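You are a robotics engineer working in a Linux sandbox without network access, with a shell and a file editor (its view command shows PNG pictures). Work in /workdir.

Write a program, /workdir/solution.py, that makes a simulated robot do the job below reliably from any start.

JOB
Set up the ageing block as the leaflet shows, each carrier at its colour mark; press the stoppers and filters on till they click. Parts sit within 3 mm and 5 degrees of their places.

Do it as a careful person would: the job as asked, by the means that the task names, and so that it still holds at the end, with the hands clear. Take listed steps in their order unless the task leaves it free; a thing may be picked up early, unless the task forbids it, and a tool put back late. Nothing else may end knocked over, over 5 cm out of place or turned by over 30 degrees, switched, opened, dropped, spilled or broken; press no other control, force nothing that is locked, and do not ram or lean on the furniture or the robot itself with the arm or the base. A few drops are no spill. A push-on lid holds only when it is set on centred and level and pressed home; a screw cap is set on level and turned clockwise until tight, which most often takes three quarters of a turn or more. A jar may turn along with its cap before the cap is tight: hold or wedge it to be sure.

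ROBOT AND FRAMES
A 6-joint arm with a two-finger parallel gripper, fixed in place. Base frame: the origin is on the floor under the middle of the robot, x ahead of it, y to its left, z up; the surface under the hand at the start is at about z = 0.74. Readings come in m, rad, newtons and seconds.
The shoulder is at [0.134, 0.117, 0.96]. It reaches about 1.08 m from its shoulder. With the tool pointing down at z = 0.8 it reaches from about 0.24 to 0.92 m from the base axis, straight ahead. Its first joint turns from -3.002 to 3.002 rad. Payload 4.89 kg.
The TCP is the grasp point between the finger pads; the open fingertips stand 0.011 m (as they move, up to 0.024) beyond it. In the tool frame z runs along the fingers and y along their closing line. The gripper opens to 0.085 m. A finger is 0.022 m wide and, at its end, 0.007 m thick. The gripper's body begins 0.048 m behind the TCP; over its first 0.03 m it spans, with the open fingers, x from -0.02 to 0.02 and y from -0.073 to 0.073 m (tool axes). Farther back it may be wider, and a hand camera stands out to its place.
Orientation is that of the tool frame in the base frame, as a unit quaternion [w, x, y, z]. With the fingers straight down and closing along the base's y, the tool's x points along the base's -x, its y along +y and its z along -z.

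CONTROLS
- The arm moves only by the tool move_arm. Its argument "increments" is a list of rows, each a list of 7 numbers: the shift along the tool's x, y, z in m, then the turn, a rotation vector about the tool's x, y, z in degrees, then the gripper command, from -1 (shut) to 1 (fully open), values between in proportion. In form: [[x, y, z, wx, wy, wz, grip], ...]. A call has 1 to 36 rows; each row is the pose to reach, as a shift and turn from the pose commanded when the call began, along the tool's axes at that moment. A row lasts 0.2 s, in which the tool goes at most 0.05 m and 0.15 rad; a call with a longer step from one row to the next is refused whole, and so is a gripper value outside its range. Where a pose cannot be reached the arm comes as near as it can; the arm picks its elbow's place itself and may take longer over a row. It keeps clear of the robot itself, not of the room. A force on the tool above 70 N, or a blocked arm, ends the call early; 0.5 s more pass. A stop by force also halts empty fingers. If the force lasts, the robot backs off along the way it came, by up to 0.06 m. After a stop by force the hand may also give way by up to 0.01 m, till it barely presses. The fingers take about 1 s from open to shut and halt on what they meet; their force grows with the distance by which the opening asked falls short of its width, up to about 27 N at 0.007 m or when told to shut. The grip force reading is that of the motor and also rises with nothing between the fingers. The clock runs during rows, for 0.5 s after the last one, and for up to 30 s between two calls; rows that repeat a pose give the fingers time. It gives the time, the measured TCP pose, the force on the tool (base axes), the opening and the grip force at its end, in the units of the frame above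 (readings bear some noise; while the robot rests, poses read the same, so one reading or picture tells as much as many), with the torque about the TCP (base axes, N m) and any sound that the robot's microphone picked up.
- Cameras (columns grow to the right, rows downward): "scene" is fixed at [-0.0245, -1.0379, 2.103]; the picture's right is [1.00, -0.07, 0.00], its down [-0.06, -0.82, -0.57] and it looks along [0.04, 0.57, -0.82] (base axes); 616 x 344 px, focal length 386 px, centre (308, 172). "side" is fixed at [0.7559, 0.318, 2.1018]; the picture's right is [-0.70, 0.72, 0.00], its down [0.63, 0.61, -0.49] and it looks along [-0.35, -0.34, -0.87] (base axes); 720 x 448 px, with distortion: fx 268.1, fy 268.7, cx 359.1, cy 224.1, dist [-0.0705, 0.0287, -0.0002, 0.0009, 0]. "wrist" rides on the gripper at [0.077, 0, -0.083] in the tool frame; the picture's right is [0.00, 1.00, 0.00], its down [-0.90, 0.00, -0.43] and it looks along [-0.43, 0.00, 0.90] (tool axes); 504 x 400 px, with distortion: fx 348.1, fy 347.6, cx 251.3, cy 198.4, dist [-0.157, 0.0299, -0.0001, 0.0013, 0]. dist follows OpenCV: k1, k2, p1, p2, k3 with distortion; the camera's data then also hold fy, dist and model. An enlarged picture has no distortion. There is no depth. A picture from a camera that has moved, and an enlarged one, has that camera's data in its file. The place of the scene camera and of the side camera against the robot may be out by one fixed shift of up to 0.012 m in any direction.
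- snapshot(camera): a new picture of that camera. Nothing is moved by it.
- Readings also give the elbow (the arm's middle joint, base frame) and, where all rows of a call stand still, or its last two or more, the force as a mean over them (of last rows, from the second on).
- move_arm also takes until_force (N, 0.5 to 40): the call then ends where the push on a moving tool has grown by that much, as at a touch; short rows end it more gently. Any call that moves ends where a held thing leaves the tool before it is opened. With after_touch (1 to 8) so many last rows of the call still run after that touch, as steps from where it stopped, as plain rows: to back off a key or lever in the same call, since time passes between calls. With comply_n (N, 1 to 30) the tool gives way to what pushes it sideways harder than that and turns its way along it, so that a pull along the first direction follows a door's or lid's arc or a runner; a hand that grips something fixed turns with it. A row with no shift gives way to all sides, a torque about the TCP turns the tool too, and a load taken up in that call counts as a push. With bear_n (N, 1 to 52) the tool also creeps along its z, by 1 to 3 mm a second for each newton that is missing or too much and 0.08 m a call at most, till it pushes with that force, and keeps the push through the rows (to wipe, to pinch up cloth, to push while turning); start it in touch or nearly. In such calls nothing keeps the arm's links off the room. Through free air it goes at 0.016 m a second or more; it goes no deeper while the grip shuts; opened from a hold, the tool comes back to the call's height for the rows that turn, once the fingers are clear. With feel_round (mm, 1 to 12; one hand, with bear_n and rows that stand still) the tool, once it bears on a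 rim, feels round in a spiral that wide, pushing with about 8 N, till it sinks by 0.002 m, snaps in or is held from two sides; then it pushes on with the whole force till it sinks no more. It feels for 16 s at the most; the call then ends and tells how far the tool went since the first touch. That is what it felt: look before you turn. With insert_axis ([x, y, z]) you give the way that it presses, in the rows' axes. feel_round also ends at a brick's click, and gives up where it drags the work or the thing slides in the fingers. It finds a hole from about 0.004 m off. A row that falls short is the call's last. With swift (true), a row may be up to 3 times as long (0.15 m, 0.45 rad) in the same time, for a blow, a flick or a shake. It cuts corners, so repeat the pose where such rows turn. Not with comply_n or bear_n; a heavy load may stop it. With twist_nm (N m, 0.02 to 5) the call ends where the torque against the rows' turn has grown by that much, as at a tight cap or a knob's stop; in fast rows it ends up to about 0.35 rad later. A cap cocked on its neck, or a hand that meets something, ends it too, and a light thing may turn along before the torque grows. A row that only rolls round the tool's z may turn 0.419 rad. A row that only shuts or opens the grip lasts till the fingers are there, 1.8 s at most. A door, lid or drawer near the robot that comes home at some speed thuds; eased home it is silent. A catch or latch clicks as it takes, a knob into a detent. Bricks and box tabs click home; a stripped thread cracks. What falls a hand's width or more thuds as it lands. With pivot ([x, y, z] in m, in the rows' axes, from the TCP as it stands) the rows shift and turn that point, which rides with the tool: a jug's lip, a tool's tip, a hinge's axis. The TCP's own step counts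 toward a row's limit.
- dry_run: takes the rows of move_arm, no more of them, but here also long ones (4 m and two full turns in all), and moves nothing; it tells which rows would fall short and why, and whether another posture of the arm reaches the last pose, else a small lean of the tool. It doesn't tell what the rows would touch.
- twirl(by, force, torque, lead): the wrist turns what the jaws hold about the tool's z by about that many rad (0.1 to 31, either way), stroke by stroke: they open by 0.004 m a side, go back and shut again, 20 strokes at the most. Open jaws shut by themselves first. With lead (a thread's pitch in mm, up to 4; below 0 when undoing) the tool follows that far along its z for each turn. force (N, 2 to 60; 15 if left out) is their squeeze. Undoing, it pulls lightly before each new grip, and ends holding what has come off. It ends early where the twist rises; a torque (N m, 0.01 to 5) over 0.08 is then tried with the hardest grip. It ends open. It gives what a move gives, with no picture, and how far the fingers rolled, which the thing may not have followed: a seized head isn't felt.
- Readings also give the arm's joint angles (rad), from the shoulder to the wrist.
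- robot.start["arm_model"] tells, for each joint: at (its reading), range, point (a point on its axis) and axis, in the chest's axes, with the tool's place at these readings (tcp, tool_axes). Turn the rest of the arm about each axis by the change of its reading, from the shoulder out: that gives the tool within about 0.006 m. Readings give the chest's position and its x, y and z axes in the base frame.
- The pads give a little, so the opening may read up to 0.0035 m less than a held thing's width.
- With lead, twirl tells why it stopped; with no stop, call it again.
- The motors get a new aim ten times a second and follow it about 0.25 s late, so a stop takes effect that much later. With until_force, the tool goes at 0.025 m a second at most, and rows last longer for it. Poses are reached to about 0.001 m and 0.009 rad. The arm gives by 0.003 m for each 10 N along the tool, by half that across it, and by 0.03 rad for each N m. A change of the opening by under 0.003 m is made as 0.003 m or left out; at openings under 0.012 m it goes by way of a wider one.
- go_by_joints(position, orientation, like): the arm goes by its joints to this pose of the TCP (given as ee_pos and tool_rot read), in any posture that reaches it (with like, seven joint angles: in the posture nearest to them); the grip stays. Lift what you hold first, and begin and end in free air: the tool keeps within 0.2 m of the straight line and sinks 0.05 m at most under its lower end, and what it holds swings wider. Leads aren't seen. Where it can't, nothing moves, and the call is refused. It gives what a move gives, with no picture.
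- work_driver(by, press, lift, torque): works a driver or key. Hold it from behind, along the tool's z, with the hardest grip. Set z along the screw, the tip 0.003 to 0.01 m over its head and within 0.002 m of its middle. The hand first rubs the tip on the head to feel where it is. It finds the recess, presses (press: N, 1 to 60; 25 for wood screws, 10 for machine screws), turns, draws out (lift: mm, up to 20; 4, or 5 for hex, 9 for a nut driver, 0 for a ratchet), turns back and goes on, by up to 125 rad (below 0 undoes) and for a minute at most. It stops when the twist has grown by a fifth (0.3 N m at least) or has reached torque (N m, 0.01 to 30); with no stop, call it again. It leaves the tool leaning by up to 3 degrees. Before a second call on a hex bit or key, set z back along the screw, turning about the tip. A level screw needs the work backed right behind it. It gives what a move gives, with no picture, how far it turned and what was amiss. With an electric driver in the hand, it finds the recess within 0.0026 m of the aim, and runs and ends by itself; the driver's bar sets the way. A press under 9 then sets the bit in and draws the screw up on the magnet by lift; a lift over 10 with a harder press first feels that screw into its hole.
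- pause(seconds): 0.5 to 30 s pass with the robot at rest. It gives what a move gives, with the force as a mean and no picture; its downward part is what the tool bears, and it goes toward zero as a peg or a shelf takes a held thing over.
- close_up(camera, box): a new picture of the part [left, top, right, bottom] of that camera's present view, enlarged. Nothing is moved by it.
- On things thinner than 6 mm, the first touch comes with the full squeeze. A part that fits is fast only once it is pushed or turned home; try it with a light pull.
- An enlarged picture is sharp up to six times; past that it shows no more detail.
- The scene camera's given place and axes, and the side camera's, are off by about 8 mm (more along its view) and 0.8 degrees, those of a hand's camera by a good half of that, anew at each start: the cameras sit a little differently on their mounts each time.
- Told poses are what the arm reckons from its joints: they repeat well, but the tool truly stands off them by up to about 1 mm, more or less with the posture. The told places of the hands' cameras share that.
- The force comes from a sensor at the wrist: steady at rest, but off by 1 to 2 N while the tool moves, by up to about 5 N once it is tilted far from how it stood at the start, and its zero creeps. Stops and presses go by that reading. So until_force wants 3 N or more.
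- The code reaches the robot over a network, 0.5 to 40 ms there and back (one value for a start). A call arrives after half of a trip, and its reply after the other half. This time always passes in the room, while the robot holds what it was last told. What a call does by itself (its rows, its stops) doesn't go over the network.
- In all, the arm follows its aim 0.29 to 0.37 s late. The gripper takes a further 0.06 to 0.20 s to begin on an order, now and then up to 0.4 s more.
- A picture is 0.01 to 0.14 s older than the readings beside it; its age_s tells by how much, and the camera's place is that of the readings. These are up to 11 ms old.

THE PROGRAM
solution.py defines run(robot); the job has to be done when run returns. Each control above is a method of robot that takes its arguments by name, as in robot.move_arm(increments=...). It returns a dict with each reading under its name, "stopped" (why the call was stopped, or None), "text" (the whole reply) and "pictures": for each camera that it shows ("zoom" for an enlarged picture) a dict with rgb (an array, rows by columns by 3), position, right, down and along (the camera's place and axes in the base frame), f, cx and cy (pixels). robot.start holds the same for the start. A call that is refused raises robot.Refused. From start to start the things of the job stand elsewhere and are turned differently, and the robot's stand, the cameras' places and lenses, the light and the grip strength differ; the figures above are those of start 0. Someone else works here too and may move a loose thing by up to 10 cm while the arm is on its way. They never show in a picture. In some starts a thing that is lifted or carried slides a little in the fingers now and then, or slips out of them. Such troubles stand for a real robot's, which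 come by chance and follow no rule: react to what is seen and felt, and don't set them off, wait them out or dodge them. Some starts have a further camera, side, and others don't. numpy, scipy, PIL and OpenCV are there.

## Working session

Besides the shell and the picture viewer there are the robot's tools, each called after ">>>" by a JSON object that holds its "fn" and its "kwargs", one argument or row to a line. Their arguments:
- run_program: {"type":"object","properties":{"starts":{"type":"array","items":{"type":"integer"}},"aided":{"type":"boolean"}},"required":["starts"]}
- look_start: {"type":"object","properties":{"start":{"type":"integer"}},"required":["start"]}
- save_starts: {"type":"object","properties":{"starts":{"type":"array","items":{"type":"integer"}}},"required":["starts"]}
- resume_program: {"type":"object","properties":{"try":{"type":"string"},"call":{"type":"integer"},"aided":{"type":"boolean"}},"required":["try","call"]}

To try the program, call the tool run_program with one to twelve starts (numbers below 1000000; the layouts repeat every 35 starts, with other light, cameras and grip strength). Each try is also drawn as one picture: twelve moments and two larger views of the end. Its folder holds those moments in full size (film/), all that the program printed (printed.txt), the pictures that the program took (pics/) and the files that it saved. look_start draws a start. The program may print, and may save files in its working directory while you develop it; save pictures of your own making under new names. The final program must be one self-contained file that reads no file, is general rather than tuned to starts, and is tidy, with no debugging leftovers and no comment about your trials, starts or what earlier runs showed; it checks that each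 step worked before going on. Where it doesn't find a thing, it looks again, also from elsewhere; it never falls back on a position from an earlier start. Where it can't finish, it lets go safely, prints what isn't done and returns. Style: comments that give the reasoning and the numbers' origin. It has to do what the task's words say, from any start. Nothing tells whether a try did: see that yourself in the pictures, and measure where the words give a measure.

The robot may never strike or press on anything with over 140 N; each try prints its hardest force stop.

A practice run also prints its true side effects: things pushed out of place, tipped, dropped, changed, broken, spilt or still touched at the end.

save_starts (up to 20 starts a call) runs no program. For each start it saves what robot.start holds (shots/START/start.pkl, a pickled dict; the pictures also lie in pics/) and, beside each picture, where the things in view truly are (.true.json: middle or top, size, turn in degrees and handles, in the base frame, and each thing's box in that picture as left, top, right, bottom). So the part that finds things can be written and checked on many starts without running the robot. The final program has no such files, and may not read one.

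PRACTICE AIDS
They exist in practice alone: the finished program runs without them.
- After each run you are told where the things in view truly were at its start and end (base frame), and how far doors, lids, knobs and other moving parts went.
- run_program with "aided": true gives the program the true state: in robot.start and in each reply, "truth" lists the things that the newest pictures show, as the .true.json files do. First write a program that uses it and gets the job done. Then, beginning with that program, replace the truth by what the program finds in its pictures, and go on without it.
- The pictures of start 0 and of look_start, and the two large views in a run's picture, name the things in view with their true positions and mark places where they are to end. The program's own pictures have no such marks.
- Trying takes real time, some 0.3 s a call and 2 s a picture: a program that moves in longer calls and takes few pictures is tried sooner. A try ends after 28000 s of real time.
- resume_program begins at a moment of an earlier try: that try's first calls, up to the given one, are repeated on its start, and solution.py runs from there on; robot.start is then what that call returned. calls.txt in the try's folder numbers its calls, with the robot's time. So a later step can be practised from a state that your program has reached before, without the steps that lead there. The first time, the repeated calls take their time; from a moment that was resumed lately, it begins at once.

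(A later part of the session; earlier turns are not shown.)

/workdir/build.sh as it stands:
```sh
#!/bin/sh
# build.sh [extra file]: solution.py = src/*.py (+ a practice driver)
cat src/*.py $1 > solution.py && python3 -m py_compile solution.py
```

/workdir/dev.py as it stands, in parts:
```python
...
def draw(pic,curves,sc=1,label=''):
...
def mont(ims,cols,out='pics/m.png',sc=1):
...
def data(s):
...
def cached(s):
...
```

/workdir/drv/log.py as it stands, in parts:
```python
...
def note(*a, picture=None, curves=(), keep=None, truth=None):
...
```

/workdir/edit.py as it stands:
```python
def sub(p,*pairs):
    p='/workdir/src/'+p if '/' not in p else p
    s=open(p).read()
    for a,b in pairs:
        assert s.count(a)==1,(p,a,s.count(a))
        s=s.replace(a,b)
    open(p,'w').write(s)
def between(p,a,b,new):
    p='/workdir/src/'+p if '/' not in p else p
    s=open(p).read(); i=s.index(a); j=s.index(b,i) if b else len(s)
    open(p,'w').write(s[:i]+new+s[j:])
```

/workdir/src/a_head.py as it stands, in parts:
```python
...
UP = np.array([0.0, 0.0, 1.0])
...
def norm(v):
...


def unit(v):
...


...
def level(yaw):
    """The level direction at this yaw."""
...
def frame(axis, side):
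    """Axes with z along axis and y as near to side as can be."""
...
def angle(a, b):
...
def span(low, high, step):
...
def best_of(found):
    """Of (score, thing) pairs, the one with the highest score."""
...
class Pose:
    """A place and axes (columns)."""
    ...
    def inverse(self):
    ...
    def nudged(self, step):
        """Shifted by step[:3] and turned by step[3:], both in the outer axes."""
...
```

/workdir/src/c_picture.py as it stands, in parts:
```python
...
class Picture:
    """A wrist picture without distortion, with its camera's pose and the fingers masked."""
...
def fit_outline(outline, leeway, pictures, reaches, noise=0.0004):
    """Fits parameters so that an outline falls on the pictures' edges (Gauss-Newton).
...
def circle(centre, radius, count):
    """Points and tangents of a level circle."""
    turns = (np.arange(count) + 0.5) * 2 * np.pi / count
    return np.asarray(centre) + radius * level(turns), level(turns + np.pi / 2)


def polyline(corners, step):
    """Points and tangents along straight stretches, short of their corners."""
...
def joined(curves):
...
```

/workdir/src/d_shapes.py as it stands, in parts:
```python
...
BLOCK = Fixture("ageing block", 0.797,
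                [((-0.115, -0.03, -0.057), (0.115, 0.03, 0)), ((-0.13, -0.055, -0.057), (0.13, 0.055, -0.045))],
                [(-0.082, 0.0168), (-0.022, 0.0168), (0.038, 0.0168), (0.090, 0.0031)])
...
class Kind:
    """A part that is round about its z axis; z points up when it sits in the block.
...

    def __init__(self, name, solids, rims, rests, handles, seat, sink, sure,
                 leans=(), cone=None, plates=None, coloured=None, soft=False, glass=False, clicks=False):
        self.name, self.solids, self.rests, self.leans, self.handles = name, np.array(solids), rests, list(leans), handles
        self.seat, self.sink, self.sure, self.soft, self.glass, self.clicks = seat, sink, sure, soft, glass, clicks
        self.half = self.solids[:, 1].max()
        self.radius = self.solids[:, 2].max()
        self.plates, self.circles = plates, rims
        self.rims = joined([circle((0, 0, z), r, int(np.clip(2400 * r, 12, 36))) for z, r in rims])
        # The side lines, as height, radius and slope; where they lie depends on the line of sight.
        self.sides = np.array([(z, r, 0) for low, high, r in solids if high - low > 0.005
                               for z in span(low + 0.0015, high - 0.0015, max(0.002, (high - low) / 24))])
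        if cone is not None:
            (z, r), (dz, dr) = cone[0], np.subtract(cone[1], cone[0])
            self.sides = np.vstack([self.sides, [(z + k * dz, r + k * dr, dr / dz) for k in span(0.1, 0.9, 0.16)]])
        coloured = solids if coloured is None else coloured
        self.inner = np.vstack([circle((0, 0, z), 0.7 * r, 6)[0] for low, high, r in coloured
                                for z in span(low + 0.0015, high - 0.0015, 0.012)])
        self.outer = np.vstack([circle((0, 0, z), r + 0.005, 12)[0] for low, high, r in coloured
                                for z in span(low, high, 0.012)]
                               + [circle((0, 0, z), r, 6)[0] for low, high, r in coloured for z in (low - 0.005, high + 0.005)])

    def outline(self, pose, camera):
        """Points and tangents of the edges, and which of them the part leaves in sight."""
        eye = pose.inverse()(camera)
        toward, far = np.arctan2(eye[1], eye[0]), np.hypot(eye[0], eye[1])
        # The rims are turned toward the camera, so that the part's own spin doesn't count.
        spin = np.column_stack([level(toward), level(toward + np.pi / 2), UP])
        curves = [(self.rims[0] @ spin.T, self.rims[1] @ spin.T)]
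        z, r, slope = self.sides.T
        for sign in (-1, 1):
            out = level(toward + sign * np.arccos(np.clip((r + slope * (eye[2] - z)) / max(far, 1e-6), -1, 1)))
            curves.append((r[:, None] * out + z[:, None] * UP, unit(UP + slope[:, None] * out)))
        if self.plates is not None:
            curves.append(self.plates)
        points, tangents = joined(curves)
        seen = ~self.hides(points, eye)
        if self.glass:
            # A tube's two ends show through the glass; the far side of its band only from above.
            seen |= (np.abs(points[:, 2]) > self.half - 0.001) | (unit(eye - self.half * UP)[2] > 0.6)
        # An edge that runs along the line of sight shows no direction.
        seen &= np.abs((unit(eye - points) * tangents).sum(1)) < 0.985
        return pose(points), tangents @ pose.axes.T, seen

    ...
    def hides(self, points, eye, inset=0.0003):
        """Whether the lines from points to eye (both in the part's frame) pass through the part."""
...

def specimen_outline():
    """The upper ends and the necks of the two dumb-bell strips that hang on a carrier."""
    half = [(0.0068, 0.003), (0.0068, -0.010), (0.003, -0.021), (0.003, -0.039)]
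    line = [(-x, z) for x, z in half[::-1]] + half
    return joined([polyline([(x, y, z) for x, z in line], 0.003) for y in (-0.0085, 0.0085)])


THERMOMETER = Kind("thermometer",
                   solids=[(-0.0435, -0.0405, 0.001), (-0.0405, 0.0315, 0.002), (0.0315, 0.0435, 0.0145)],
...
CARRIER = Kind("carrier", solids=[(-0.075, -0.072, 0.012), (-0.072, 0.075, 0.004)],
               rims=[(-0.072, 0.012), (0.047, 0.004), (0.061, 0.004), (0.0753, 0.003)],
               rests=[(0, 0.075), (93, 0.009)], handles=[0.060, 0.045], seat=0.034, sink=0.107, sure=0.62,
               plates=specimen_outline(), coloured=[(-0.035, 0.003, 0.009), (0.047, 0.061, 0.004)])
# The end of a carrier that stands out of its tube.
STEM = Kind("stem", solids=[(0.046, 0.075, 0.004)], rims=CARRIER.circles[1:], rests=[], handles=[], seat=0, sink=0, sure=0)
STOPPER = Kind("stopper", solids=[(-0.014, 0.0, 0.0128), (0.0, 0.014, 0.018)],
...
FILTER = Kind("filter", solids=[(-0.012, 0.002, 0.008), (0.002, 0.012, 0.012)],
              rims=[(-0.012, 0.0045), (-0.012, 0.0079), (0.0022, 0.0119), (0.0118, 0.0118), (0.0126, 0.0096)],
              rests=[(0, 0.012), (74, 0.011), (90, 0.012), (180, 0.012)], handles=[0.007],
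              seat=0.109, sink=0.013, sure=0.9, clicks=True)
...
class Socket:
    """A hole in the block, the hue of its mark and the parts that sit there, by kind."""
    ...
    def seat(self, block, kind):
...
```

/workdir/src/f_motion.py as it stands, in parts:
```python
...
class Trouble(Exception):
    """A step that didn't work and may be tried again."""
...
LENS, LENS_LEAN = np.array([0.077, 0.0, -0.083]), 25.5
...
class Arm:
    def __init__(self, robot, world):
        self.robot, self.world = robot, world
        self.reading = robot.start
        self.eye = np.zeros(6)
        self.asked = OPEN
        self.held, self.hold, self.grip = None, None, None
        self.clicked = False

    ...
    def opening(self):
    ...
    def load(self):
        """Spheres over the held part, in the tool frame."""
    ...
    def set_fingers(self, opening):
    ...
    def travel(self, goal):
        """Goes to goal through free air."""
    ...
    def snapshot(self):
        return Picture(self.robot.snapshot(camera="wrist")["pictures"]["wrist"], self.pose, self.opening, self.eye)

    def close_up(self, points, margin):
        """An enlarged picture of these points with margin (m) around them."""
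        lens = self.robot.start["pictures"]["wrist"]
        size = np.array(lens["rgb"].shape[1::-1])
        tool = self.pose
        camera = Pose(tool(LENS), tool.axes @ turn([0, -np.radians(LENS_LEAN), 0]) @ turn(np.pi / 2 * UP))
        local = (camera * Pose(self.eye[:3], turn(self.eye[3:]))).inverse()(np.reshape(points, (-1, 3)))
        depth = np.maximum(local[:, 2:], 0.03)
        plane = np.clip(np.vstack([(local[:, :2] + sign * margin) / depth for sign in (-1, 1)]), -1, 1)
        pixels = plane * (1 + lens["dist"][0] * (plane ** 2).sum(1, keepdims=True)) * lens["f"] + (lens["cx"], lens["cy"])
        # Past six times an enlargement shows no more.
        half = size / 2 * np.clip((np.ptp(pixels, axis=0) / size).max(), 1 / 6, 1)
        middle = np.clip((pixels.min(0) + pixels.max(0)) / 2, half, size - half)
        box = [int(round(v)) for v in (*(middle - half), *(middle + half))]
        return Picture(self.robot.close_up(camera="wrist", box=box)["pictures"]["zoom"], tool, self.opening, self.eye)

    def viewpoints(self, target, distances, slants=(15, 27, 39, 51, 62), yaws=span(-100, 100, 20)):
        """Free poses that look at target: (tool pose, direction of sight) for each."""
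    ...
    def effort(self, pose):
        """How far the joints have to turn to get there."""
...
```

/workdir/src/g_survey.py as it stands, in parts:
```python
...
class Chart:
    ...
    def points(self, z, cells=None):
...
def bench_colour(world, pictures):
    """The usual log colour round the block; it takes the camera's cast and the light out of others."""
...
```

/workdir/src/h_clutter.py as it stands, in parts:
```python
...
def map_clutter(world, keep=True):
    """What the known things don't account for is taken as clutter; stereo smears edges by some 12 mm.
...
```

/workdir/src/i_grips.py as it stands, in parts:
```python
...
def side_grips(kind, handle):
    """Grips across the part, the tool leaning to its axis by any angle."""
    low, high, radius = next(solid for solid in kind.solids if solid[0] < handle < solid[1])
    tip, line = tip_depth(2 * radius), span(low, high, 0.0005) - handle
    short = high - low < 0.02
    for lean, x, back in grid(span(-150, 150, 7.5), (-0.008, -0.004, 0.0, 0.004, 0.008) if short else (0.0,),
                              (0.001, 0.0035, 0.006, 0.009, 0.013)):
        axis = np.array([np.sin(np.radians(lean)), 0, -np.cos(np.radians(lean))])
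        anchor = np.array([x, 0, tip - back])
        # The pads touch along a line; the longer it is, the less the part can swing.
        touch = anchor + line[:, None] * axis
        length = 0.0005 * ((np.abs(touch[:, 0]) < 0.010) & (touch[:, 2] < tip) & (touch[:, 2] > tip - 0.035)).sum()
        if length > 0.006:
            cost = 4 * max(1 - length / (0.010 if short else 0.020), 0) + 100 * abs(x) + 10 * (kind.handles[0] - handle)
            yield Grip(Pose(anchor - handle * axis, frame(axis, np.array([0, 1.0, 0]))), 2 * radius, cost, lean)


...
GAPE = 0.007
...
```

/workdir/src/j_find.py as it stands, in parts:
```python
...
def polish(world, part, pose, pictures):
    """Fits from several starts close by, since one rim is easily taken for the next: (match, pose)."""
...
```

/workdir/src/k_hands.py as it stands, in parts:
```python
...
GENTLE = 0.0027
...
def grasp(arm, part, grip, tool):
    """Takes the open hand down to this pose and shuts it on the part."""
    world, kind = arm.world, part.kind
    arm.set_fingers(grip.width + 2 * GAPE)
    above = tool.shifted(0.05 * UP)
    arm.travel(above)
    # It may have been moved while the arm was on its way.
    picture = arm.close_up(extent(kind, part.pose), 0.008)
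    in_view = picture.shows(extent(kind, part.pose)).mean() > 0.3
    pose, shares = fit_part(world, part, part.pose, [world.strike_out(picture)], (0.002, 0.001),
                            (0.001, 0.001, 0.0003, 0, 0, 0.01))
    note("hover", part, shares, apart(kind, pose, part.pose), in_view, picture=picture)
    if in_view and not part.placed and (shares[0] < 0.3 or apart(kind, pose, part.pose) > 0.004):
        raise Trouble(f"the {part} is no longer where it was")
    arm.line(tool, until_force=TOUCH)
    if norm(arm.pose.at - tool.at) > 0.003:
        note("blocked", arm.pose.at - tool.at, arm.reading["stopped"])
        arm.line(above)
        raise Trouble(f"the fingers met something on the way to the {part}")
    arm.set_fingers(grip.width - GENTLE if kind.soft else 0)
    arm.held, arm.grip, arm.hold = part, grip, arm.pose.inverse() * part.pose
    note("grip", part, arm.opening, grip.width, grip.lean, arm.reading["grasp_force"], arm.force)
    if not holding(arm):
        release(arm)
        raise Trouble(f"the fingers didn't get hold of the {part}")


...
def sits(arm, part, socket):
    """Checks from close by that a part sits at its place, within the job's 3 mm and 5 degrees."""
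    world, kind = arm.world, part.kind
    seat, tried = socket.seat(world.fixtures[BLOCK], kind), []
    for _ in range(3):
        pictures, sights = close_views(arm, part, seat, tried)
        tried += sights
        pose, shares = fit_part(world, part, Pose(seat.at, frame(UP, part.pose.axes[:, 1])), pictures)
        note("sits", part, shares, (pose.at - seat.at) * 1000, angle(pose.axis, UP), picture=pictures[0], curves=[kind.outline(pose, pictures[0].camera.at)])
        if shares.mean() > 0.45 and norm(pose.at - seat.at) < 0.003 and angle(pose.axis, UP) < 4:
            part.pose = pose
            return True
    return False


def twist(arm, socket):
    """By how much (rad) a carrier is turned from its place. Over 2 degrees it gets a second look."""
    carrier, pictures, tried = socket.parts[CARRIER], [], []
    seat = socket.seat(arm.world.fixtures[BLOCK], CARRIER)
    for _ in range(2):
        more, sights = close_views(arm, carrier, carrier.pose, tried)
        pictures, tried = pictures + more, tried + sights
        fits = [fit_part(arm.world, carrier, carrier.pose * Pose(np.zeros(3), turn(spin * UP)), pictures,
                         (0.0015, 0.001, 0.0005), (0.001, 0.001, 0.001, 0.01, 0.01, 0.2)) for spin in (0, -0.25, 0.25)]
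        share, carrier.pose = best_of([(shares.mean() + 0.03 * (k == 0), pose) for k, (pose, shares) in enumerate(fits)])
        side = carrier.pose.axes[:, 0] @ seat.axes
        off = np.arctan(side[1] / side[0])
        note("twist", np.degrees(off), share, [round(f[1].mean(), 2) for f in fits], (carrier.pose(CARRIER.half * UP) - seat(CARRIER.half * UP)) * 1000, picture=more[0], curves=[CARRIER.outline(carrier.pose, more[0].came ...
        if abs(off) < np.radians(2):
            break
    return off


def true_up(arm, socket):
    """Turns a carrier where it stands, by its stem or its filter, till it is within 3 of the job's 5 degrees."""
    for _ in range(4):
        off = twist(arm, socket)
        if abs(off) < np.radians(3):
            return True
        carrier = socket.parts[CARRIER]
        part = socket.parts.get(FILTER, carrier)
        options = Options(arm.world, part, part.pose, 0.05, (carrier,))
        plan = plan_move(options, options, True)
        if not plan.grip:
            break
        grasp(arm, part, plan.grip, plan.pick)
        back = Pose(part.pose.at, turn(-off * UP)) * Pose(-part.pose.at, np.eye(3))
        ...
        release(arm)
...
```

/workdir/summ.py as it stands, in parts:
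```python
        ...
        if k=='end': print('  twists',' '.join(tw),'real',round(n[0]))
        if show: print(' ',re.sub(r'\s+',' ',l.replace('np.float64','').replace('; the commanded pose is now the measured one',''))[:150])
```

```bash
cd /workdir && python3 - <<'E'
from edit import *
sub('f_motion.py',
 ('''        self.eye = np.zeros(6)
''','''        self.eye, self.lens = np.zeros(6), None
'''),
 ('''        return Picture(self.robot.snapshot(camera="wrist")["pictures"]["wrist"], self.pose, self.opening, self.eye)
''','''        self.lens = self.robot.snapshot(camera="wrist")["pictures"]["wrist"]
        return Picture(self.lens, self.pose, self.opening, self.eye)
'''),
 ('''        lens = self.robot.start["pictures"]["wrist"]
        size = np.array(lens["rgb"].shape[1::-1])
        tool = self.pose
''','''        lens, tool = self.lens, self.pose
        size = np.array(lens["rgb"].shape[1::-1])
'''))
E
./build.sh drv/x.py
```

```text
(no output)
```

>>> {"fn": "resume_program", "kwargs": {
  "try": "017_start2",
  "call": 659,
  "aided": true
}}

```text
start 2: the program ran to its end; ended at 1140 s after 69 calls; force stops 0; side effects: none; picture: runs/020_start2/film.png
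truly, at the start (base frame, m): ageing block middle [0.854, -0.159, 0.768], turned 86.0 degrees; ageing tube middle [0.7, -0.067, 0.795], turned -99.0 degrees; specimen carrier middle [0.803, -0.41, 0.823], turned -90.0 degrees; ageing tube middle [0.7, -0.14, 0.795], turned -88.0 degrees; specimen carrier middle [0.803, -0.48, 0.823], turned -90.0 degrees; ageing tube middle [0.749, -0.228, 0.795], turned -24.0 degrees; specimen carrier middle [0.803, -0.34, 0.823], turned -90.0 degrees; dial thermometer middle [0.995, -0.453, 0.749], turned -86.0 degrees; bored stopper middle [0.632, 0.173, 0.754], turned 123.0 degrees; air filter middle [0.759, -0.477, 0.76], turned -57.0 degrees; bored stopper middle [0.64, 0.056, 0.754], turned -94.0 degrees; air filter middle [0.882, -0.338, 0.752], turned 54.0 degrees; bored stopper middle [0.684, -0.227, 0.754], turned -177.0 degrees; air filter middle [0.737, -0.335, 0.76], turned -146.0 degrees
truly, at the end (base frame, m): ageing block middle [0.854, -0.159, 0.768], turned 86.0 degrees; ageing tube middle [0.857, -0.121, 0.807], turned -95.0 degrees; specimen carrier middle [0.849, -0.241, 0.831], turned -95.0 degrees; ageing tube middle [0.853, -0.182, 0.807], turned -84.0 degrees; specimen carrier middle [0.854, -0.182, 0.831], turned -95.0 degrees; ageing tube middle [0.849, -0.241, 0.807], turned -24.0 degrees; specimen carrier middle [0.857, -0.122, 0.831], turned -94.0 degrees; dial thermometer middle [0.861, -0.069, 0.795], turned -21.0 degrees; bored stopper middle [0.857, -0.121, 0.862], turned 103.0 degrees; air filter middle [0.853, -0.182, 0.906], turned -39.0 degrees; bored stopper middle [0.849, -0.241, 0.862], turned -112.0 degrees; air filter middle [0.857, -0.122, 0.906], turned 64.0 degrees; bored stopper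 middle [0.853, -0.182, 0.862], turned -166.0 degrees; air filter middle [0.849, -0.241, 0.906], turned -136.0 degrees; tube board middle [0.77, 0.112, 0.759], turned -90.0 degrees; ageing leaflet middle [1.047, -0.185, 0.873], turned -90.0 degrees
```

>>> {"fn": "resume_program", "kwargs": {
  "try": "017_start6",
  "call": 780,
  "aided": true
}}

```text
start 6: the program ran to its end; ended at 1551 s after 120 calls; force stops 0; side effects: none; picture: runs/021_start6/film.png
truly, at the start (base frame, m): ageing block middle [0.791, 0.152, 0.768], turned -177.0 degrees; ageing tube middle [0.887, 0.418, 0.795], turned -33.0 degrees; specimen carrier middle [0.797, -0.057, 0.823], turned -99.0 degrees; ageing tube middle [0.774, 0.458, 0.803], turned -113.0 degrees; specimen carrier middle [0.786, -0.126, 0.823], turned -99.0 degrees; ageing tube middle [0.846, 0.303, 0.795], turned -126.0 degrees; specimen carrier middle [0.807, 0.012, 0.823], turned -99.0 degrees; dial thermometer middle [0.649, -0.211, 0.749], turned 34.0 degrees; bored stopper middle [0.665, 0.256, 0.754], turned 8.0 degrees; air filter middle [0.904, -0.062, 0.752], turned -72.0 degrees; bored stopper middle [0.658, 0.402, 0.754], turned 16.0 degrees; air filter middle [0.757, -0.016, 0.76], turned 167.0 degrees; bored stopper middle [0.701, 0.471, 0.762], turned 107.0 degrees; air filter middle [0.666, -0.059, 0.76], turned -9.0 degrees; carrier board middle [0.748, -0.08, 0.759], turned -99.0 degrees
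truly, at the end (base frame, m): ageing block middle [0.791, 0.152, 0.768], turned -177.0 degrees; ageing tube middle [0.753, 0.149, 0.807], turned -53.0 degrees; specimen carrier middle [0.873, 0.156, 0.831], turned 1.0 degrees; ageing tube middle [0.873, 0.156, 0.807], turned -133.0 degrees; specimen carrier middle [0.813, 0.152, 0.831], turned 1.0 degrees; ageing tube middle [0.813, 0.153, 0.807], turned -138.0 degrees; specimen carrier middle [0.753, 0.15, 0.831], turned -175.0 degrees; dial thermometer middle [0.701, 0.146, 0.796], turned -143.0 degrees; bored stopper middle [0.753, 0.149, 0.862], turned 34.0 degrees; air filter middle [0.873, 0.156, 0.906], turned -54.0 degrees; bored stopper middle [0.873, 0.156, 0.862], turned -13.0 degrees; air filter middle [0.813, 0.152, 0.906], turned -172.0 degrees; bored stopper middle [0.813, 0.153, 0.862], turned 79.0 degrees; air filter middle [0.753, 0.15, 0.906], turned 101.0 degrees; carrier board middle [0.748, -0.08, 0.759], turned -99.0 degrees; ageing leaflet middle [1.041, 0.171, 0.873], turned -89.0 degrees
truly, parts that move: brown kit box lid flap turns from 90 (shut) to 0 (open) degrees: 0 at the start, 0 to 0 on the way, 0 at the end
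```

```bash
cd /workdir && cat >> dev.py <<'E'
def loadpic(r):
    p=Picture.__new__(Picture); p.rgb=r['rgb']; p.height,p.width=p.rgb.shape[:2]; p.f=r['f']; p.centre=r['centre']; p.camera=p.told=Pose(*r['cam']); p.fields={}
    p.open=r['open'].copy() if r['open'].dtype==bool else np.unpackbits(r['open']).reshape(p.height,p.width).astype(bool)
    return p
E
cat > t.py <<'E'
from dev import *
ims=[]
for run in ('020_start2','021_start6'):
    D=pickle.load(open(f'runs/{run}/plates.pkl','rb')); B=Pose(*D['block'])
    print([(round(r['x'],2),r['yaw'],round(angle(r['sight'],-UP))) for r in D['pics']])
    for r in [r for r in D['pics'] if r['x']==-0.022][:6]:
        p=loadpic(r); p.rgb=np.clip(p.rgb*1.8,0,255).astype(np.uint8)
        ims.append(draw(p,[],1,f"{run} {r['yaw']}")[::-1,::-1])
mont(ims,4,sc=.9)
E
python3 t.py | sed 's/np.float64//g'
```

```text
[((-0.08), -90, 62), ((-0.08), -60, 62), ((-0.08), -120, 62), ((-0.08), -40, 62), ((-0.08), -140, 68), ((-0.02), -90, 62), ((-0.02), -60, 62), ((-0.02), -120, 62), ((-0.02), -40, 62), ((-0.02), 140, 55), ((-0.02), -140, 62), ((0.04), -90, 62), ((0.04), -60, 62), ((0.04), -120, 62), ((0.04), -40, 62), ((0.04), 140, 55), ((0.04), -140, 62)]
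[((-0.08), 90, 62), ((-0.08), -90, 62), ((-0.08), -60, 55), ((-0.08), 120, 62), ((-0.08), -120, 62), ((-0.08), 140, 62), ((-0.08), -140, 68), ((-0.02), 90, 62), ((-0.02), -90, 62), ((-0.02), 60, 62), ((-0.02), -60, 55), ((-0.02), 120, 62), ((-0.02), -120, 62), ((-0.02), 140, 62), ((-0.02), -140, 62), ((0.04), 90, 62), ((0.04), -90, 62), ((0.04), 60, 62), ((0.04), -60, 62), ((0.04), 120, 62), ((0.04), -120, 62), ((0.04), -40, 62), ((0.04), 140, 62), ((0.04), -140, 62)]
```

View /workdir/pics/m.png

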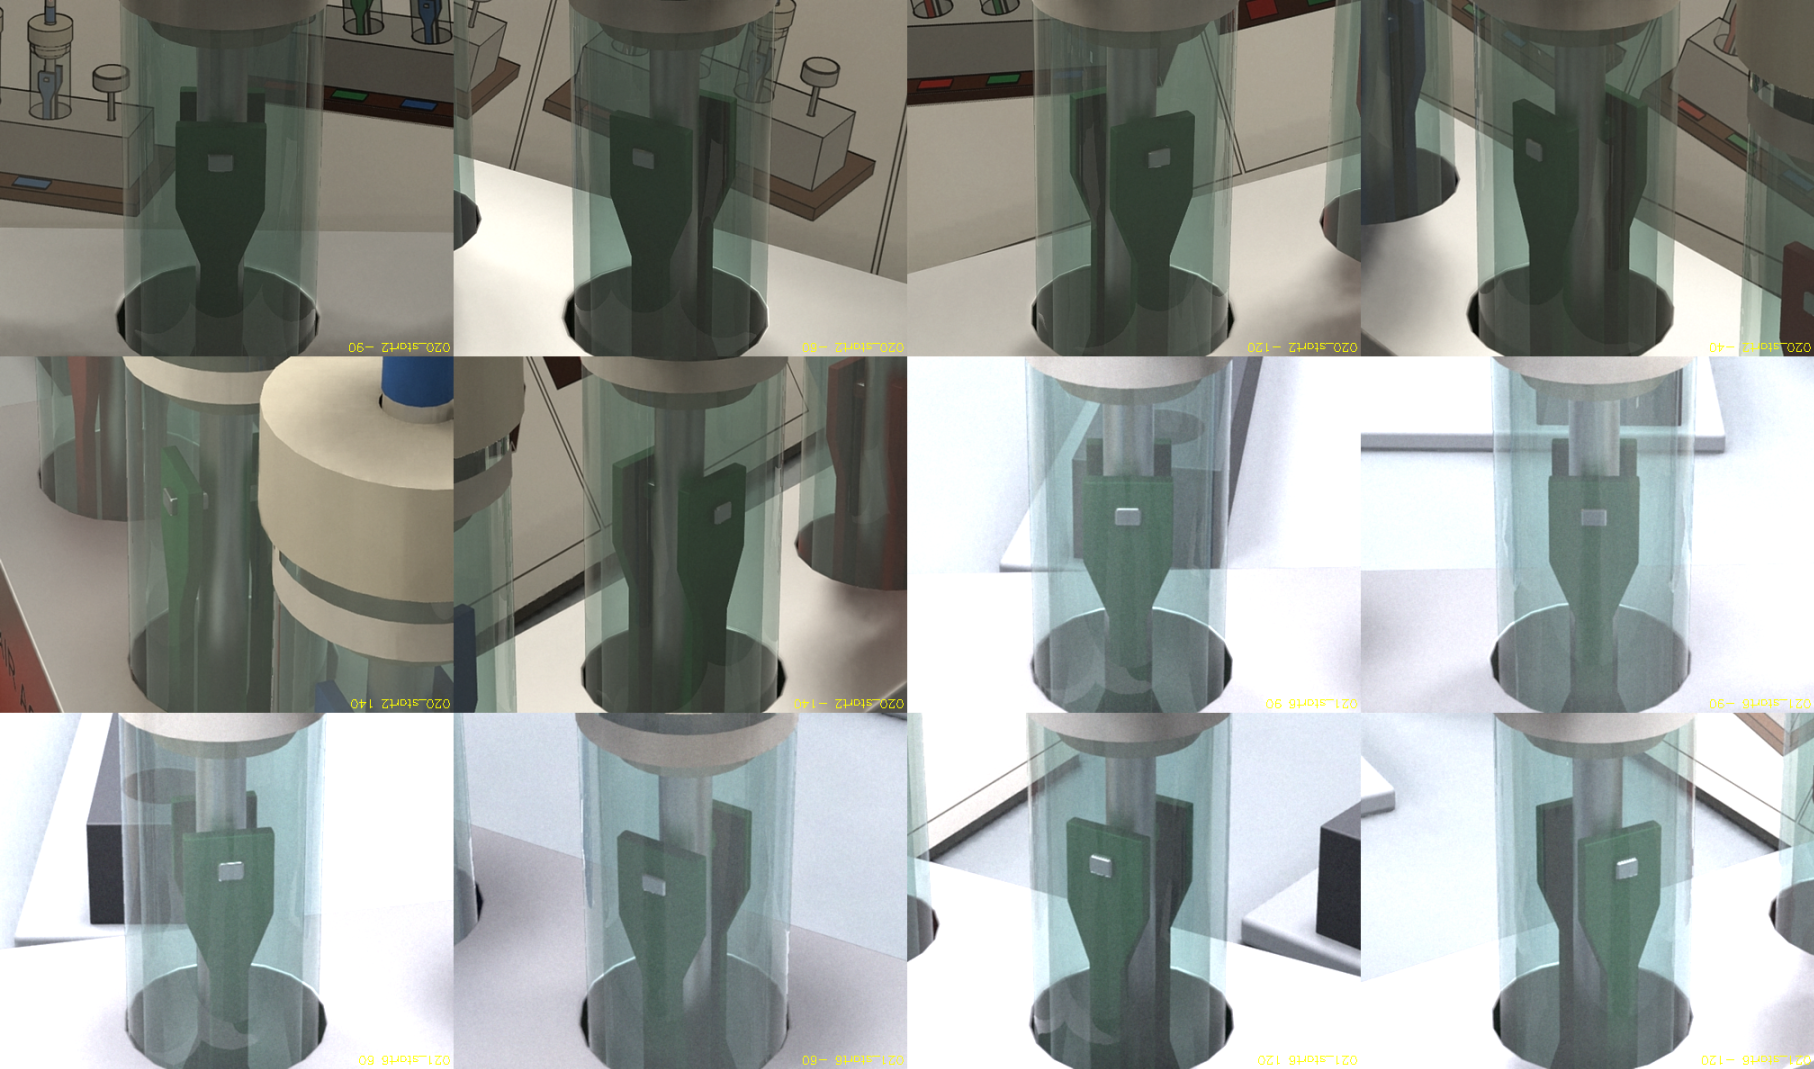

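```bash
cd /workdir && cat > t.py <<'E'
from dev import *
base=np.array([.0085,.001,.0068,.003,.003,-.010,-.021])
def spec(m,eye):
    y0,th,w,n,zt,z1,z2=m
    half=[(w,zt),(w,z1),(n,z2),(n,-.032)]
    P,T=[],[]
    line=[(-x,z) for x,z in half[::-1]]+half
    for y in (-y0,y0):
        for (a,b,cnt) in zip(line,line[1:],(6,8,10,10,10,8,6)):
            a=np.array([a[0],y,a[1]]); b=np.array([b[0],y,b[1]]); P.append(a+(b-a)*((np.arange(cnt)+.5)/cnt)[:,None]); T.append(np.tile(unit(b-a),(cnt,1)))
    P,T=np.vstack(P),np.vstack(T)
    way=eye-P; out=np.cross(T,[0,1,0])
    P[:,1]-=th*np.sign(way[:,1])*np.sign((out*way).sum(1))
    k=-2*np.sign(P[:,1])*y0/way[:,1]; Q=P+way*k[:,None]
    hid=(k>0)&(np.abs(Q[:,0])<np.interp(Q[:,2],(z2,z1),(n,w))+.0005)&(Q[:,2]<zt+.0005)
    return P,T,~hid&~CARRIER.hides(P,eye,-.0003)
STEMP=lambda: None
def fit(p,seat,m,free=None,start=0):
    def outline(x,_):
        pose=seat.nudged(np.array([x[0],x[1],x[2],0,0,x[3]+start])); eye=pose.inverse()(p.camera.at)
        P,T,S=spec(m+(x[4:] if free else 0),eye)
        tow=np.arctan2(eye[1],eye[0]); z=span(.005,.014,.001)
        side=np.vstack([.004*level(tow+s*np.pi/2)+z[:,None]*UP for s in(-1,1)])
        P=np.vstack([P,side]); T=np.vstack([T,np.tile(UP,(len(side),1))]); S=np.concatenate([S,np.ones(len(side),bool)])
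        return pose(P),T@pose.axes.T,S
    x,dev,sh=fit_outline(outline,[.0015,.0015,.001,.2]+(free or []),[p],(.002,.001,.0005,.0003),noise=.0001)
    return x,sh[0],outline(x,None)
R=[]
for run in ('020_start2','021_start6'):
    D=pickle.load(open(f'runs/{run}/plates.pkl','rb')); B=Pose(*D['block']); by=np.degrees(np.arctan2(B.axes[1,0],B.axes[0,0]))
    for r in D['pics']:
        if abs(abs(r['yaw'])-90)<45: R.append((run,r,loadpic(r),Socket('',r['x']).seat(B,CARRIER),(r['truth'][0]['yaw']-by+90)%180-90))
m=base.copy()
for it in range(3):
    X=np.array([fit(p,s,m,[.0005,.0003,.0005,.0005,.0005,.001,.001],np.radians(t))[0] for _,r,p,s,t in R]); m=m+np.median(X[:,4:],0); print(m*1000,X[:,4:].std(0)*1000,np.median(X[:,2])*1000)
ims=[]; E=[]
for run,r,p,s,t in R:
    x,sh,(P,T,S)=fit(p,s,m); E.append(np.degrees(x[3])-t); print(run[-1],r['x'],r['yaw'],round(t,1),round(np.degrees(x[3]),1),round(sh,2),end=' | ')
    p.rgb=np.clip(p.rgb*1.5,0,255).astype(np.uint8); ims.append(draw(p,[(P[S],(0,0,255))],1)[::-1,::-1][:,100:400])
print(np.mean(E),np.std(E)); mont(ims[::2][:12],6)
E
python3 t.py
```

```text
[  7.0751   1.0354   7.0211   3.0352   3.2332 -10.8001 -20.8569] [0.3633 0.1042 0.041  0.2937 0.1729 0.1654 0.679 ] 0.3280071890170304
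[  6.9757   1.0332   7.0291   3.0601   3.2794 -10.8218 -20.7934] [0.2401 0.0936 0.0668 0.3038 0.0978 0.1199 0.5524] 0.3621796720218477
[  6.9717   1.0301   7.0232   3.0609   3.3136 -10.7924 -20.7477] [0.2629 0.0944 0.0659 0.3023 0.0963 0.1207 0.5514] 0.34580139012622385
2 -0.082 -90 -1.1 -0.8 0.8 | 2 -0.082 -60 -1.1 -0.9 0.85 | 2 -0.082 -120 -1.1 -0.9 0.87 | 2 -0.022 -90 -1.1 -1.2 0.74 | 2 -0.022 -60 -1.1 -1.3 0.79 | 2 -0.022 -120 -1.1 -1.1 0.83 | 2 0.038 -90 -0.1 -0.1 0.79 | 2 0.038 -60 -0.1 -0.1 0.83 | 2 0.038 -120 -0.1 0.0 0.84 | 6 -0.082 90 -2.0 -1.8 0.79 | 6 -0.082 -90 -2.0 -1.6 0.72 | 6 -0.082 -60 -2.0 -1.7 0.76 | 6 -0.082 120 -2.0 -1.8 0.82 | 6 -0.082 -120 -2.0 -1.6 0.78 | 6 -0.022 90 -2.0 -2.5 0.59 | 6 -0.022 -90 -2.0 -2.4 0.74 | 6 -0.022 60 -2.0 -2.6 0.69 | 6 -0.022 -60 -2.0 -2.4 0.76 | 6 -0.022 120 -2.0 -2.4 0.78 | 6 -0.022 -120 -2.0 -2.3 0.8 | 6 0.038 90 2.0 1.7 0.77 | 6 0.038 -90 2.0 1.8 0.73 | 6 0.038 60 2.0 1.8 0.8 | 6 0.038 -60 2.0 1.8 0.8 | 6 0.038 120 2.0 1.6 0.7 | 6 0.038 -120 2.0 1.9 0.74 | -0.041171409814071296 0.28618273760186314
```

View /workdir/pics/m.png

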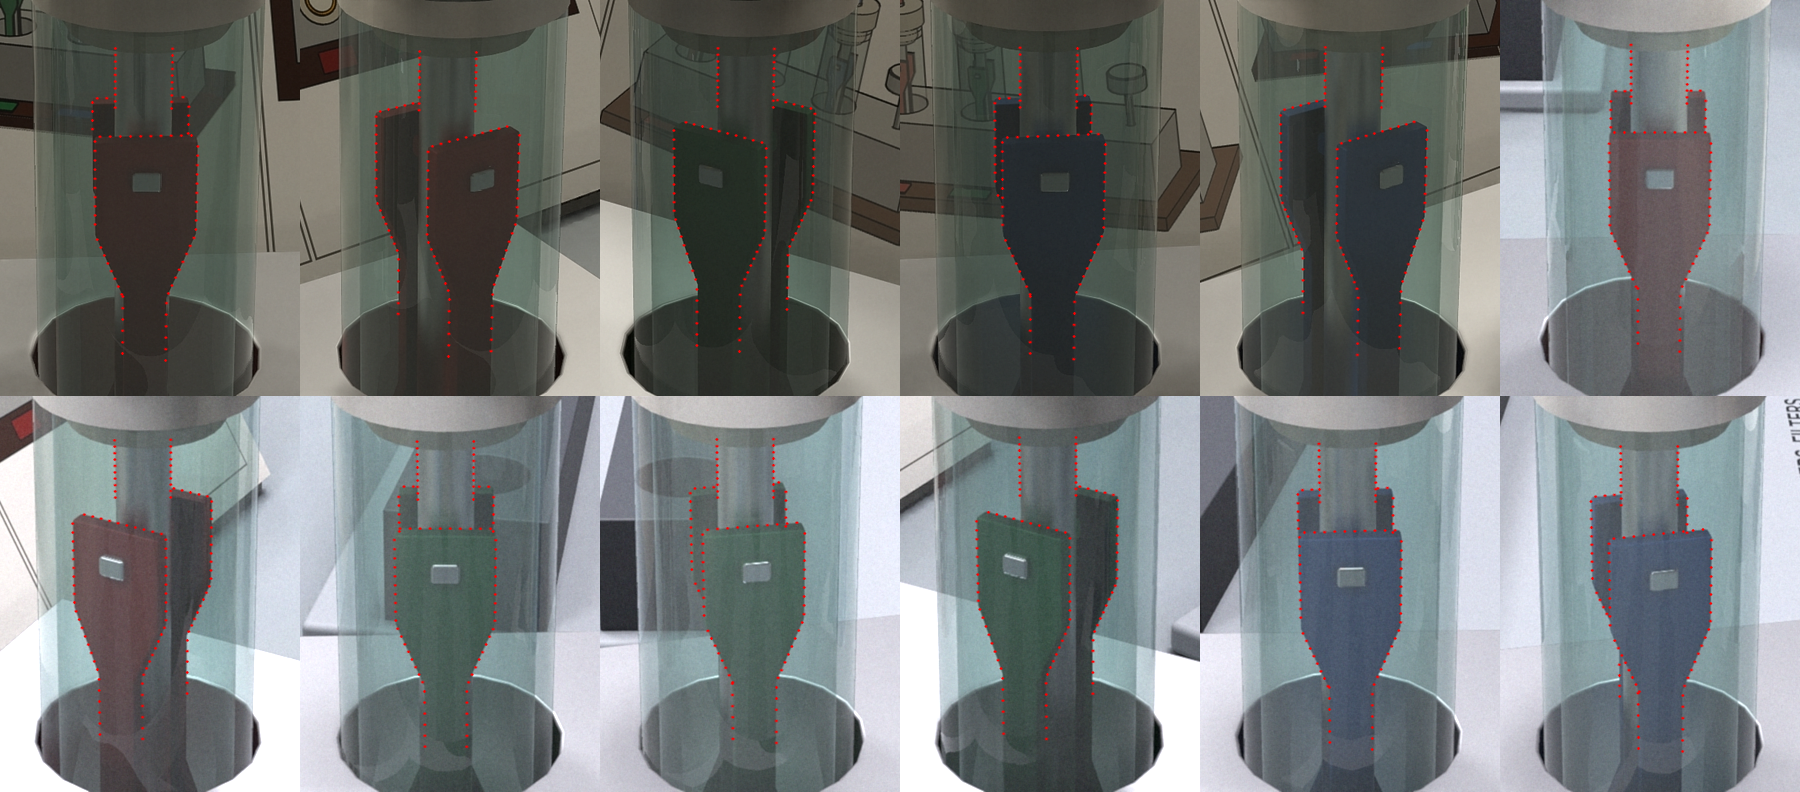

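```bash
cd /workdir && python3 - <<'E'
from edit import *
between('d_shapes.py','def specimen_outline():','THERMOMETER = Kind(','''class Specimens:
    """The two dumb-bell strips on a carrier, down to their necks; they are 0.002 m thick."""

    SIDE, HEIGHTS, HALF_WIDTHS = 0.007, (-0.039, -0.0205, -0.0105, 0.0035), (0.003, 0.003, 0.007, 0.007)

    def __init__(self, step):
        half = list(zip(self.HALF_WIDTHS, self.HEIGHTS))
        line = [(-x, z) for x, z in half] + half[::-1]
        self.points, self.tangents = joined([polyline([(x, y, z) for x, z in line], step) for y in (-self.SIDE, self.SIDE)])

    def edges(self, eye):
        """Points and tangents of their outlines: where a narrow face shows, that is its far edge."""
        way, across = eye - self.points, np.array([0, 1.0, 0])
        shows = np.sign((np.cross(self.tangents, across) * way).sum(1))
        return self.points - 0.001 * np.outer(np.sign(way[:, 1]) * shows, across), self.tangents

    def hides(self, points, eye):
        way, hidden = eye - points, np.zeros(len(points), bool)
        for y in (-self.SIDE, self.SIDE):
            share = (y - points[:, 1]) / np.where(np.abs(way[:, 1]) < 1e-9, 1e-9, way[:, 1])
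            x, _, z = (points + share[:, None] * way).T
            hidden |= ((share > 0) & (np.abs(y - points[:, 1]) > 0.002)
                       & (np.abs(x) < np.interp(z, self.HEIGHTS, self.HALF_WIDTHS, right=0)))
        return hidden


''')
sub('d_shapes.py',
 ("            curves.append(self.plates)\n","            curves.append(self.plates.edges(eye))\n"),
 ('''        if self.glass:
            # A tube's''','''        if self.plates is not None:
            seen &= ~self.plates.hides(points, eye)
        if self.glass:
            # A tube's'''),
 ("plates=specimen_outline()","plates=Specimens(0.0025)"),
 ('''# The end of a carrier that stands out of its tube.
''','''# The stretches of a carrier that show above its stopper, and through the tube below it.
WAIST = Kind("specimens", solids=[(-0.030, 0.014, 0.004)], rims=[], plates=Specimens(0.0012))
'''),
 ('''rims=CARRIER.circles[1:], rests=[], handles=[], seat=0, sink=0, sure=0)''','''rims=CARRIER.circles[1:])'''),
 ('''    def __init__(self, name, solids, rims, rests, handles, seat, sink, sure,
''','''    def __init__(self, name, solids, rims, rests=(), handles=(), seat=0.0, sink=0.0, sure=0.0,
'''),
 ("rims=[], plates=Specimens(0.0012))","rims=[], plates=Specimens(0.0012))"),
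 ('''        self.rims = joined([circle((0, 0, z), r, int(np.clip(2400 * r, 12, 36))) for z, r in rims])
''','''        self.rims = joined([circle(UP, 0, 0)] + [circle((0, 0, z), r, int(np.clip(2400 * r, 12, 36))) for z, r in rims])
'''))
sub('c_picture.py',("    turns = (np.arange(count) + 0.5) * 2 * np.pi / count\n","    turns = np.linspace(0, 2 * np.pi, 2 * count + 1)[1::2]\n"))
between('k_hands.py','def twist(arm, socket):','def true_up','''def twist(arm, socket):
    """By how much (rad) a carrier is turned from its place, by an enlarged view of its specimens."""
    world, carrier = arm.world, socket.parts[CARRIER]
    seat = socket.seat(world.fixtures[BLOCK], CARRIER)
    # Seen about face on and from low down, one strip shifts against the other by 0.25 mm a degree.
    views = arm.viewpoints(seat(-0.01 * UP), (0.2, 0.24, 0.28, 0.33), (48, 55, 62))
    tried = []
    for _ in range(3 if views else 0):
        tool, sight = min(views, key=lambda view: 0.3 * arm.effort(view[0]) + 4 * norm(view[0](LENS) - seat.at)
                          + 3 * view[1][2] ** 2 + 4 * (view[1] @ seat.axes[:, 0]) ** 2
                          + sum(max(2 - angle(view[1], other) / 15, 0) for other in tried))
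        tried.append(sight)
        arm.travel(tool)
        picture = arm.close_up(seat(np.outer((-0.03, 0.008), UP)), 0.012)

        def fit(spin):
            x, _, shares = fit_outline(lambda x, _: WAIST.outline(seat.nudged(x + (0, 0, 0, 0, 0, spin)), picture.camera.at),
                                       (0.0015, 0.0015, 0.001, 0, 0, 0.2), [picture], (0.002, 0.001, 0.0005, 0.0003), 0.0001)
            return shares[0], x + (0, 0, 0, 0, 0, spin)

        share, x = best_of([fit(spin) for spin in np.radians(span(-80, 90, 10))])
        note("twist", np.degrees(x[5]), share, x[:3] * 1000, angle(sight, -UP), picture=picture, curves=[WAIST.outline(seat.nudged(x), picture.camera.at)], truth=seat)
        if share > 0.55:
            carrier.pose = Pose(carrier.pose.at, seat.nudged(x).axes)
            return (x[5] + np.pi / 2) % np.pi - np.pi / 2
    raise Trouble("the carrier's specimens can't be made out")


''')
sub('k_hands.py',
 ('''        if shares.mean() > 0.45 and norm(pose.at - seat.at) < 0.003 and angle(pose.axis, UP) < 4:
            part.pose = pose
            return True
''','''        off = pose.at - seat.at
        # Sideways the hole leaves it 2 mm of play at most, so there the camera's own 1.5 mm are allowed for.
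        if shares.mean() > 0.45 and abs(off[2]) < 0.003 and norm(off[:2]) < 0.0045 and angle(pose.axis, UP) < 4.5:
            part.pose = pose
            if CARRIER in socket.parts:
                # What sits on the stem has centred it.
                carrier = socket.parts[CARRIER]
                carrier.pose = Pose((*pose.at[:2], carrier.pose.at[2]), frame(UP, carrier.pose.axes[:, 1]))
            return True
'''),
 ("till it is within 3 of the job's 5 degrees","till it is well within the job's 5 degrees"),
 ("        if abs(off) < np.radians(3):\n","        if abs(off) < np.radians(3.5 if FILTER in socket.parts else 2.5):\n"),
 ('''    arm.set_fingers(grip.width - GENTLE if kind.soft else 0)
''','''    for opening in grip.width - GENTLE - np.array([0, 0.001, 0.002]) if kind.soft else (0,):
        if arm.asked < grip.width:
            # The fingers make no small steps, so they go by way of a wider opening.
            arm.set_fingers(grip.width + GAPE)
        arm.set_fingers(opening)
        if arm.reading["grasp_force"] > 1.5:
            break
'''))
sub('i_grips.py',
 ('''        length = 0.0005 * ((np.abs(touch[:, 0]) < 0.010) & (touch[:, 2] < tip) & (touch[:, 2] > tip - 0.035)).sum()
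        if length > 0.006:
            cost = 4 * max(1 - length / (0.010 if short else 0.020), 0) + 100 * abs(x) + 10 * (kind.handles[0] - handle)
''','''        depth = tip - touch[(np.abs(touch[:, 0]) < 0.010) & (touch[:, 2] < tip) & (touch[:, 2] > tip - 0.035), 2]
        length = 0.0005 * len(depth)
        if length > 0.006:
            cost = 4 * max(1 - length / (0.010 if short else 0.020), 0) + 100 * abs(x) + 10 * (kind.handles[0] - handle)
            # With the line at the pads' very ends, a thick part would be squeezed out.
            cost += (radius > 0.01) * max(1 - depth.mean() / 0.005, 0)
'''))
E
./build.sh drv/log.py && cat > t.py <<'E'
from dev import *
E=[]
for run in ('020_start2','021_start6'):
    D=pickle.load(open(f'runs/{run}/plates.pkl','rb')); B=Pose(*D['block']); by=np.degrees(np.arctan2(B.axes[1,0],B.axes[0,0]))
    for r in D['pics']:
        picture=loadpic(r); seat0=Socket('',r['x']).seat(B,CARRIER); t=(r['truth'][0]['yaw']-by+90)%180-90
        seat=seat0.nudged(np.array([.001,-.001,0,0,0,.3]))
        def fit(spin):
            x, _, shares = fit_outline(lambda x, _: WAIST.outline(seat.nudged(x + (0, 0, 0, 0, 0, spin)), picture.camera.at),
                                       (0.0015, 0.0015, 0.001, 0, 0, 0.2), [picture], (0.002, 0.001, 0.0005, 0.0003), 0.0001)
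            return shares[0], x + (0, 0, 0, 0, 0, spin)
        t0=time.time(); F=[fit(s) for s in np.radians(span(-80,90,10))]; sh,x=best_of(F)
        print(r['yaw'],round(np.degrees(x[5]+.3)-t,1),round(sh,2),round(max(f[0] for f in F if abs(np.sin(f[1][5]-x[5]))>.05),2),end=' | ')
print(time.time()-t0)
for s in (1,5,17,25):
    D=data(s); w,c=cached(s); w.cloud=c; map_clutter(w); w.bench_colour=bench_colour(w,D['far']+D['near'])
    for part,(t,P) in zip(w.parts,D['close']):
        if part.kind is CARRIER:
            sc,p=polish(w,part,part.pose,P); print(s,round(sc,2),round((np.degrees(np.arctan2(p.axes[1,0],p.axes[0,0]))-t['yaw']+90)%180-90,1),((p.at-t['centre'])*1000).round(1),end=' | ')
E
python3 t.py
```

```text
-90 -5.7 0.66 0.54 | -60 0.9 0.58 0.48 | -120 0.1 0.83 0.61 | -40 0.5 0.71 0.29 | -140 -0.0 0.84 0.59 | -90 -0.1 0.68 0.47 | -60 -0.1 0.79 0.43 | -120 -0.1 0.82 0.64 | -40 0.3 0.71 0.52 | 140 5.3 0.56 0.55 | -140 -0.5 0.77 0.55 | -90 0.1 0.76 0.6 | -60 0.0 0.8 0.44 | -120 0.0 0.85 0.69 | -40 0.2 0.72 0.49 | 140 4.5 0.66 0.63 | -140 -0.4 0.7 0.49 | 90 0.3 0.71 0.51 | -90 0.4 0.68 0.55 | -60 0.4 0.77 0.42 | 120 0.4 0.77 0.42 | -120 0.3 0.74 0.58 | 140 0.8 0.7 0.54 | -140 0.2 0.72 0.45 | 90 -0.5 0.54 0.44 | -90 -0.4 0.67 0.45 | 60 -0.5 0.68 0.48 | -60 -0.3 0.75 0.43 | 120 -0.2 0.75 0.48 | -120 -0.3 0.73 0.42 | 140 0.1 0.69 0.62 | -140 -0.7 0.66 0.5 | 90 -0.2 0.74 0.58 | -90 -0.2 0.71 0.53 | 60 -0.1 0.76 0.53 | -60 -0.1 0.76 0.41 | 120 -0.1 0.69 0.38 | -120 -0.2 0.7 0.42 | -40 -0.1 0.75 0.4 | 140 0.3 0.72 0.51 | -140 -0.6 0.64 0.61 | 0.1777043342590332
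1 0.94 -0.9 [ 1.   1.  -0.8] | 1 1.06 0.2 [ 0.9  0.9 -0.8] | 1 1.05 -0.4 [ 0.6  1.  -0.4] | 5 0.91 -0.0 [-1.5  1.3  0.5] | 5 0.95 0.5 [-1.2  0.7  0.6] | 5 0.99 0.2 [-1.   1.   0.5] | 17 0.94 -0.3 [ 2.  -0.3  0.9] | 17 0.97 -0.2 [ 2.  -0.3  1. ] | 17 1.0 -0.9 [ 2.1 -0.7  0.8] | 25 0.92 -0.6 [ 2.2 -0.3  1.7] | 25 1.0 -0.7 [ 2.4 -0.2  1.1] | 25 0.98 -0.4 [ 1.8 -0.7  0.6] | 
```

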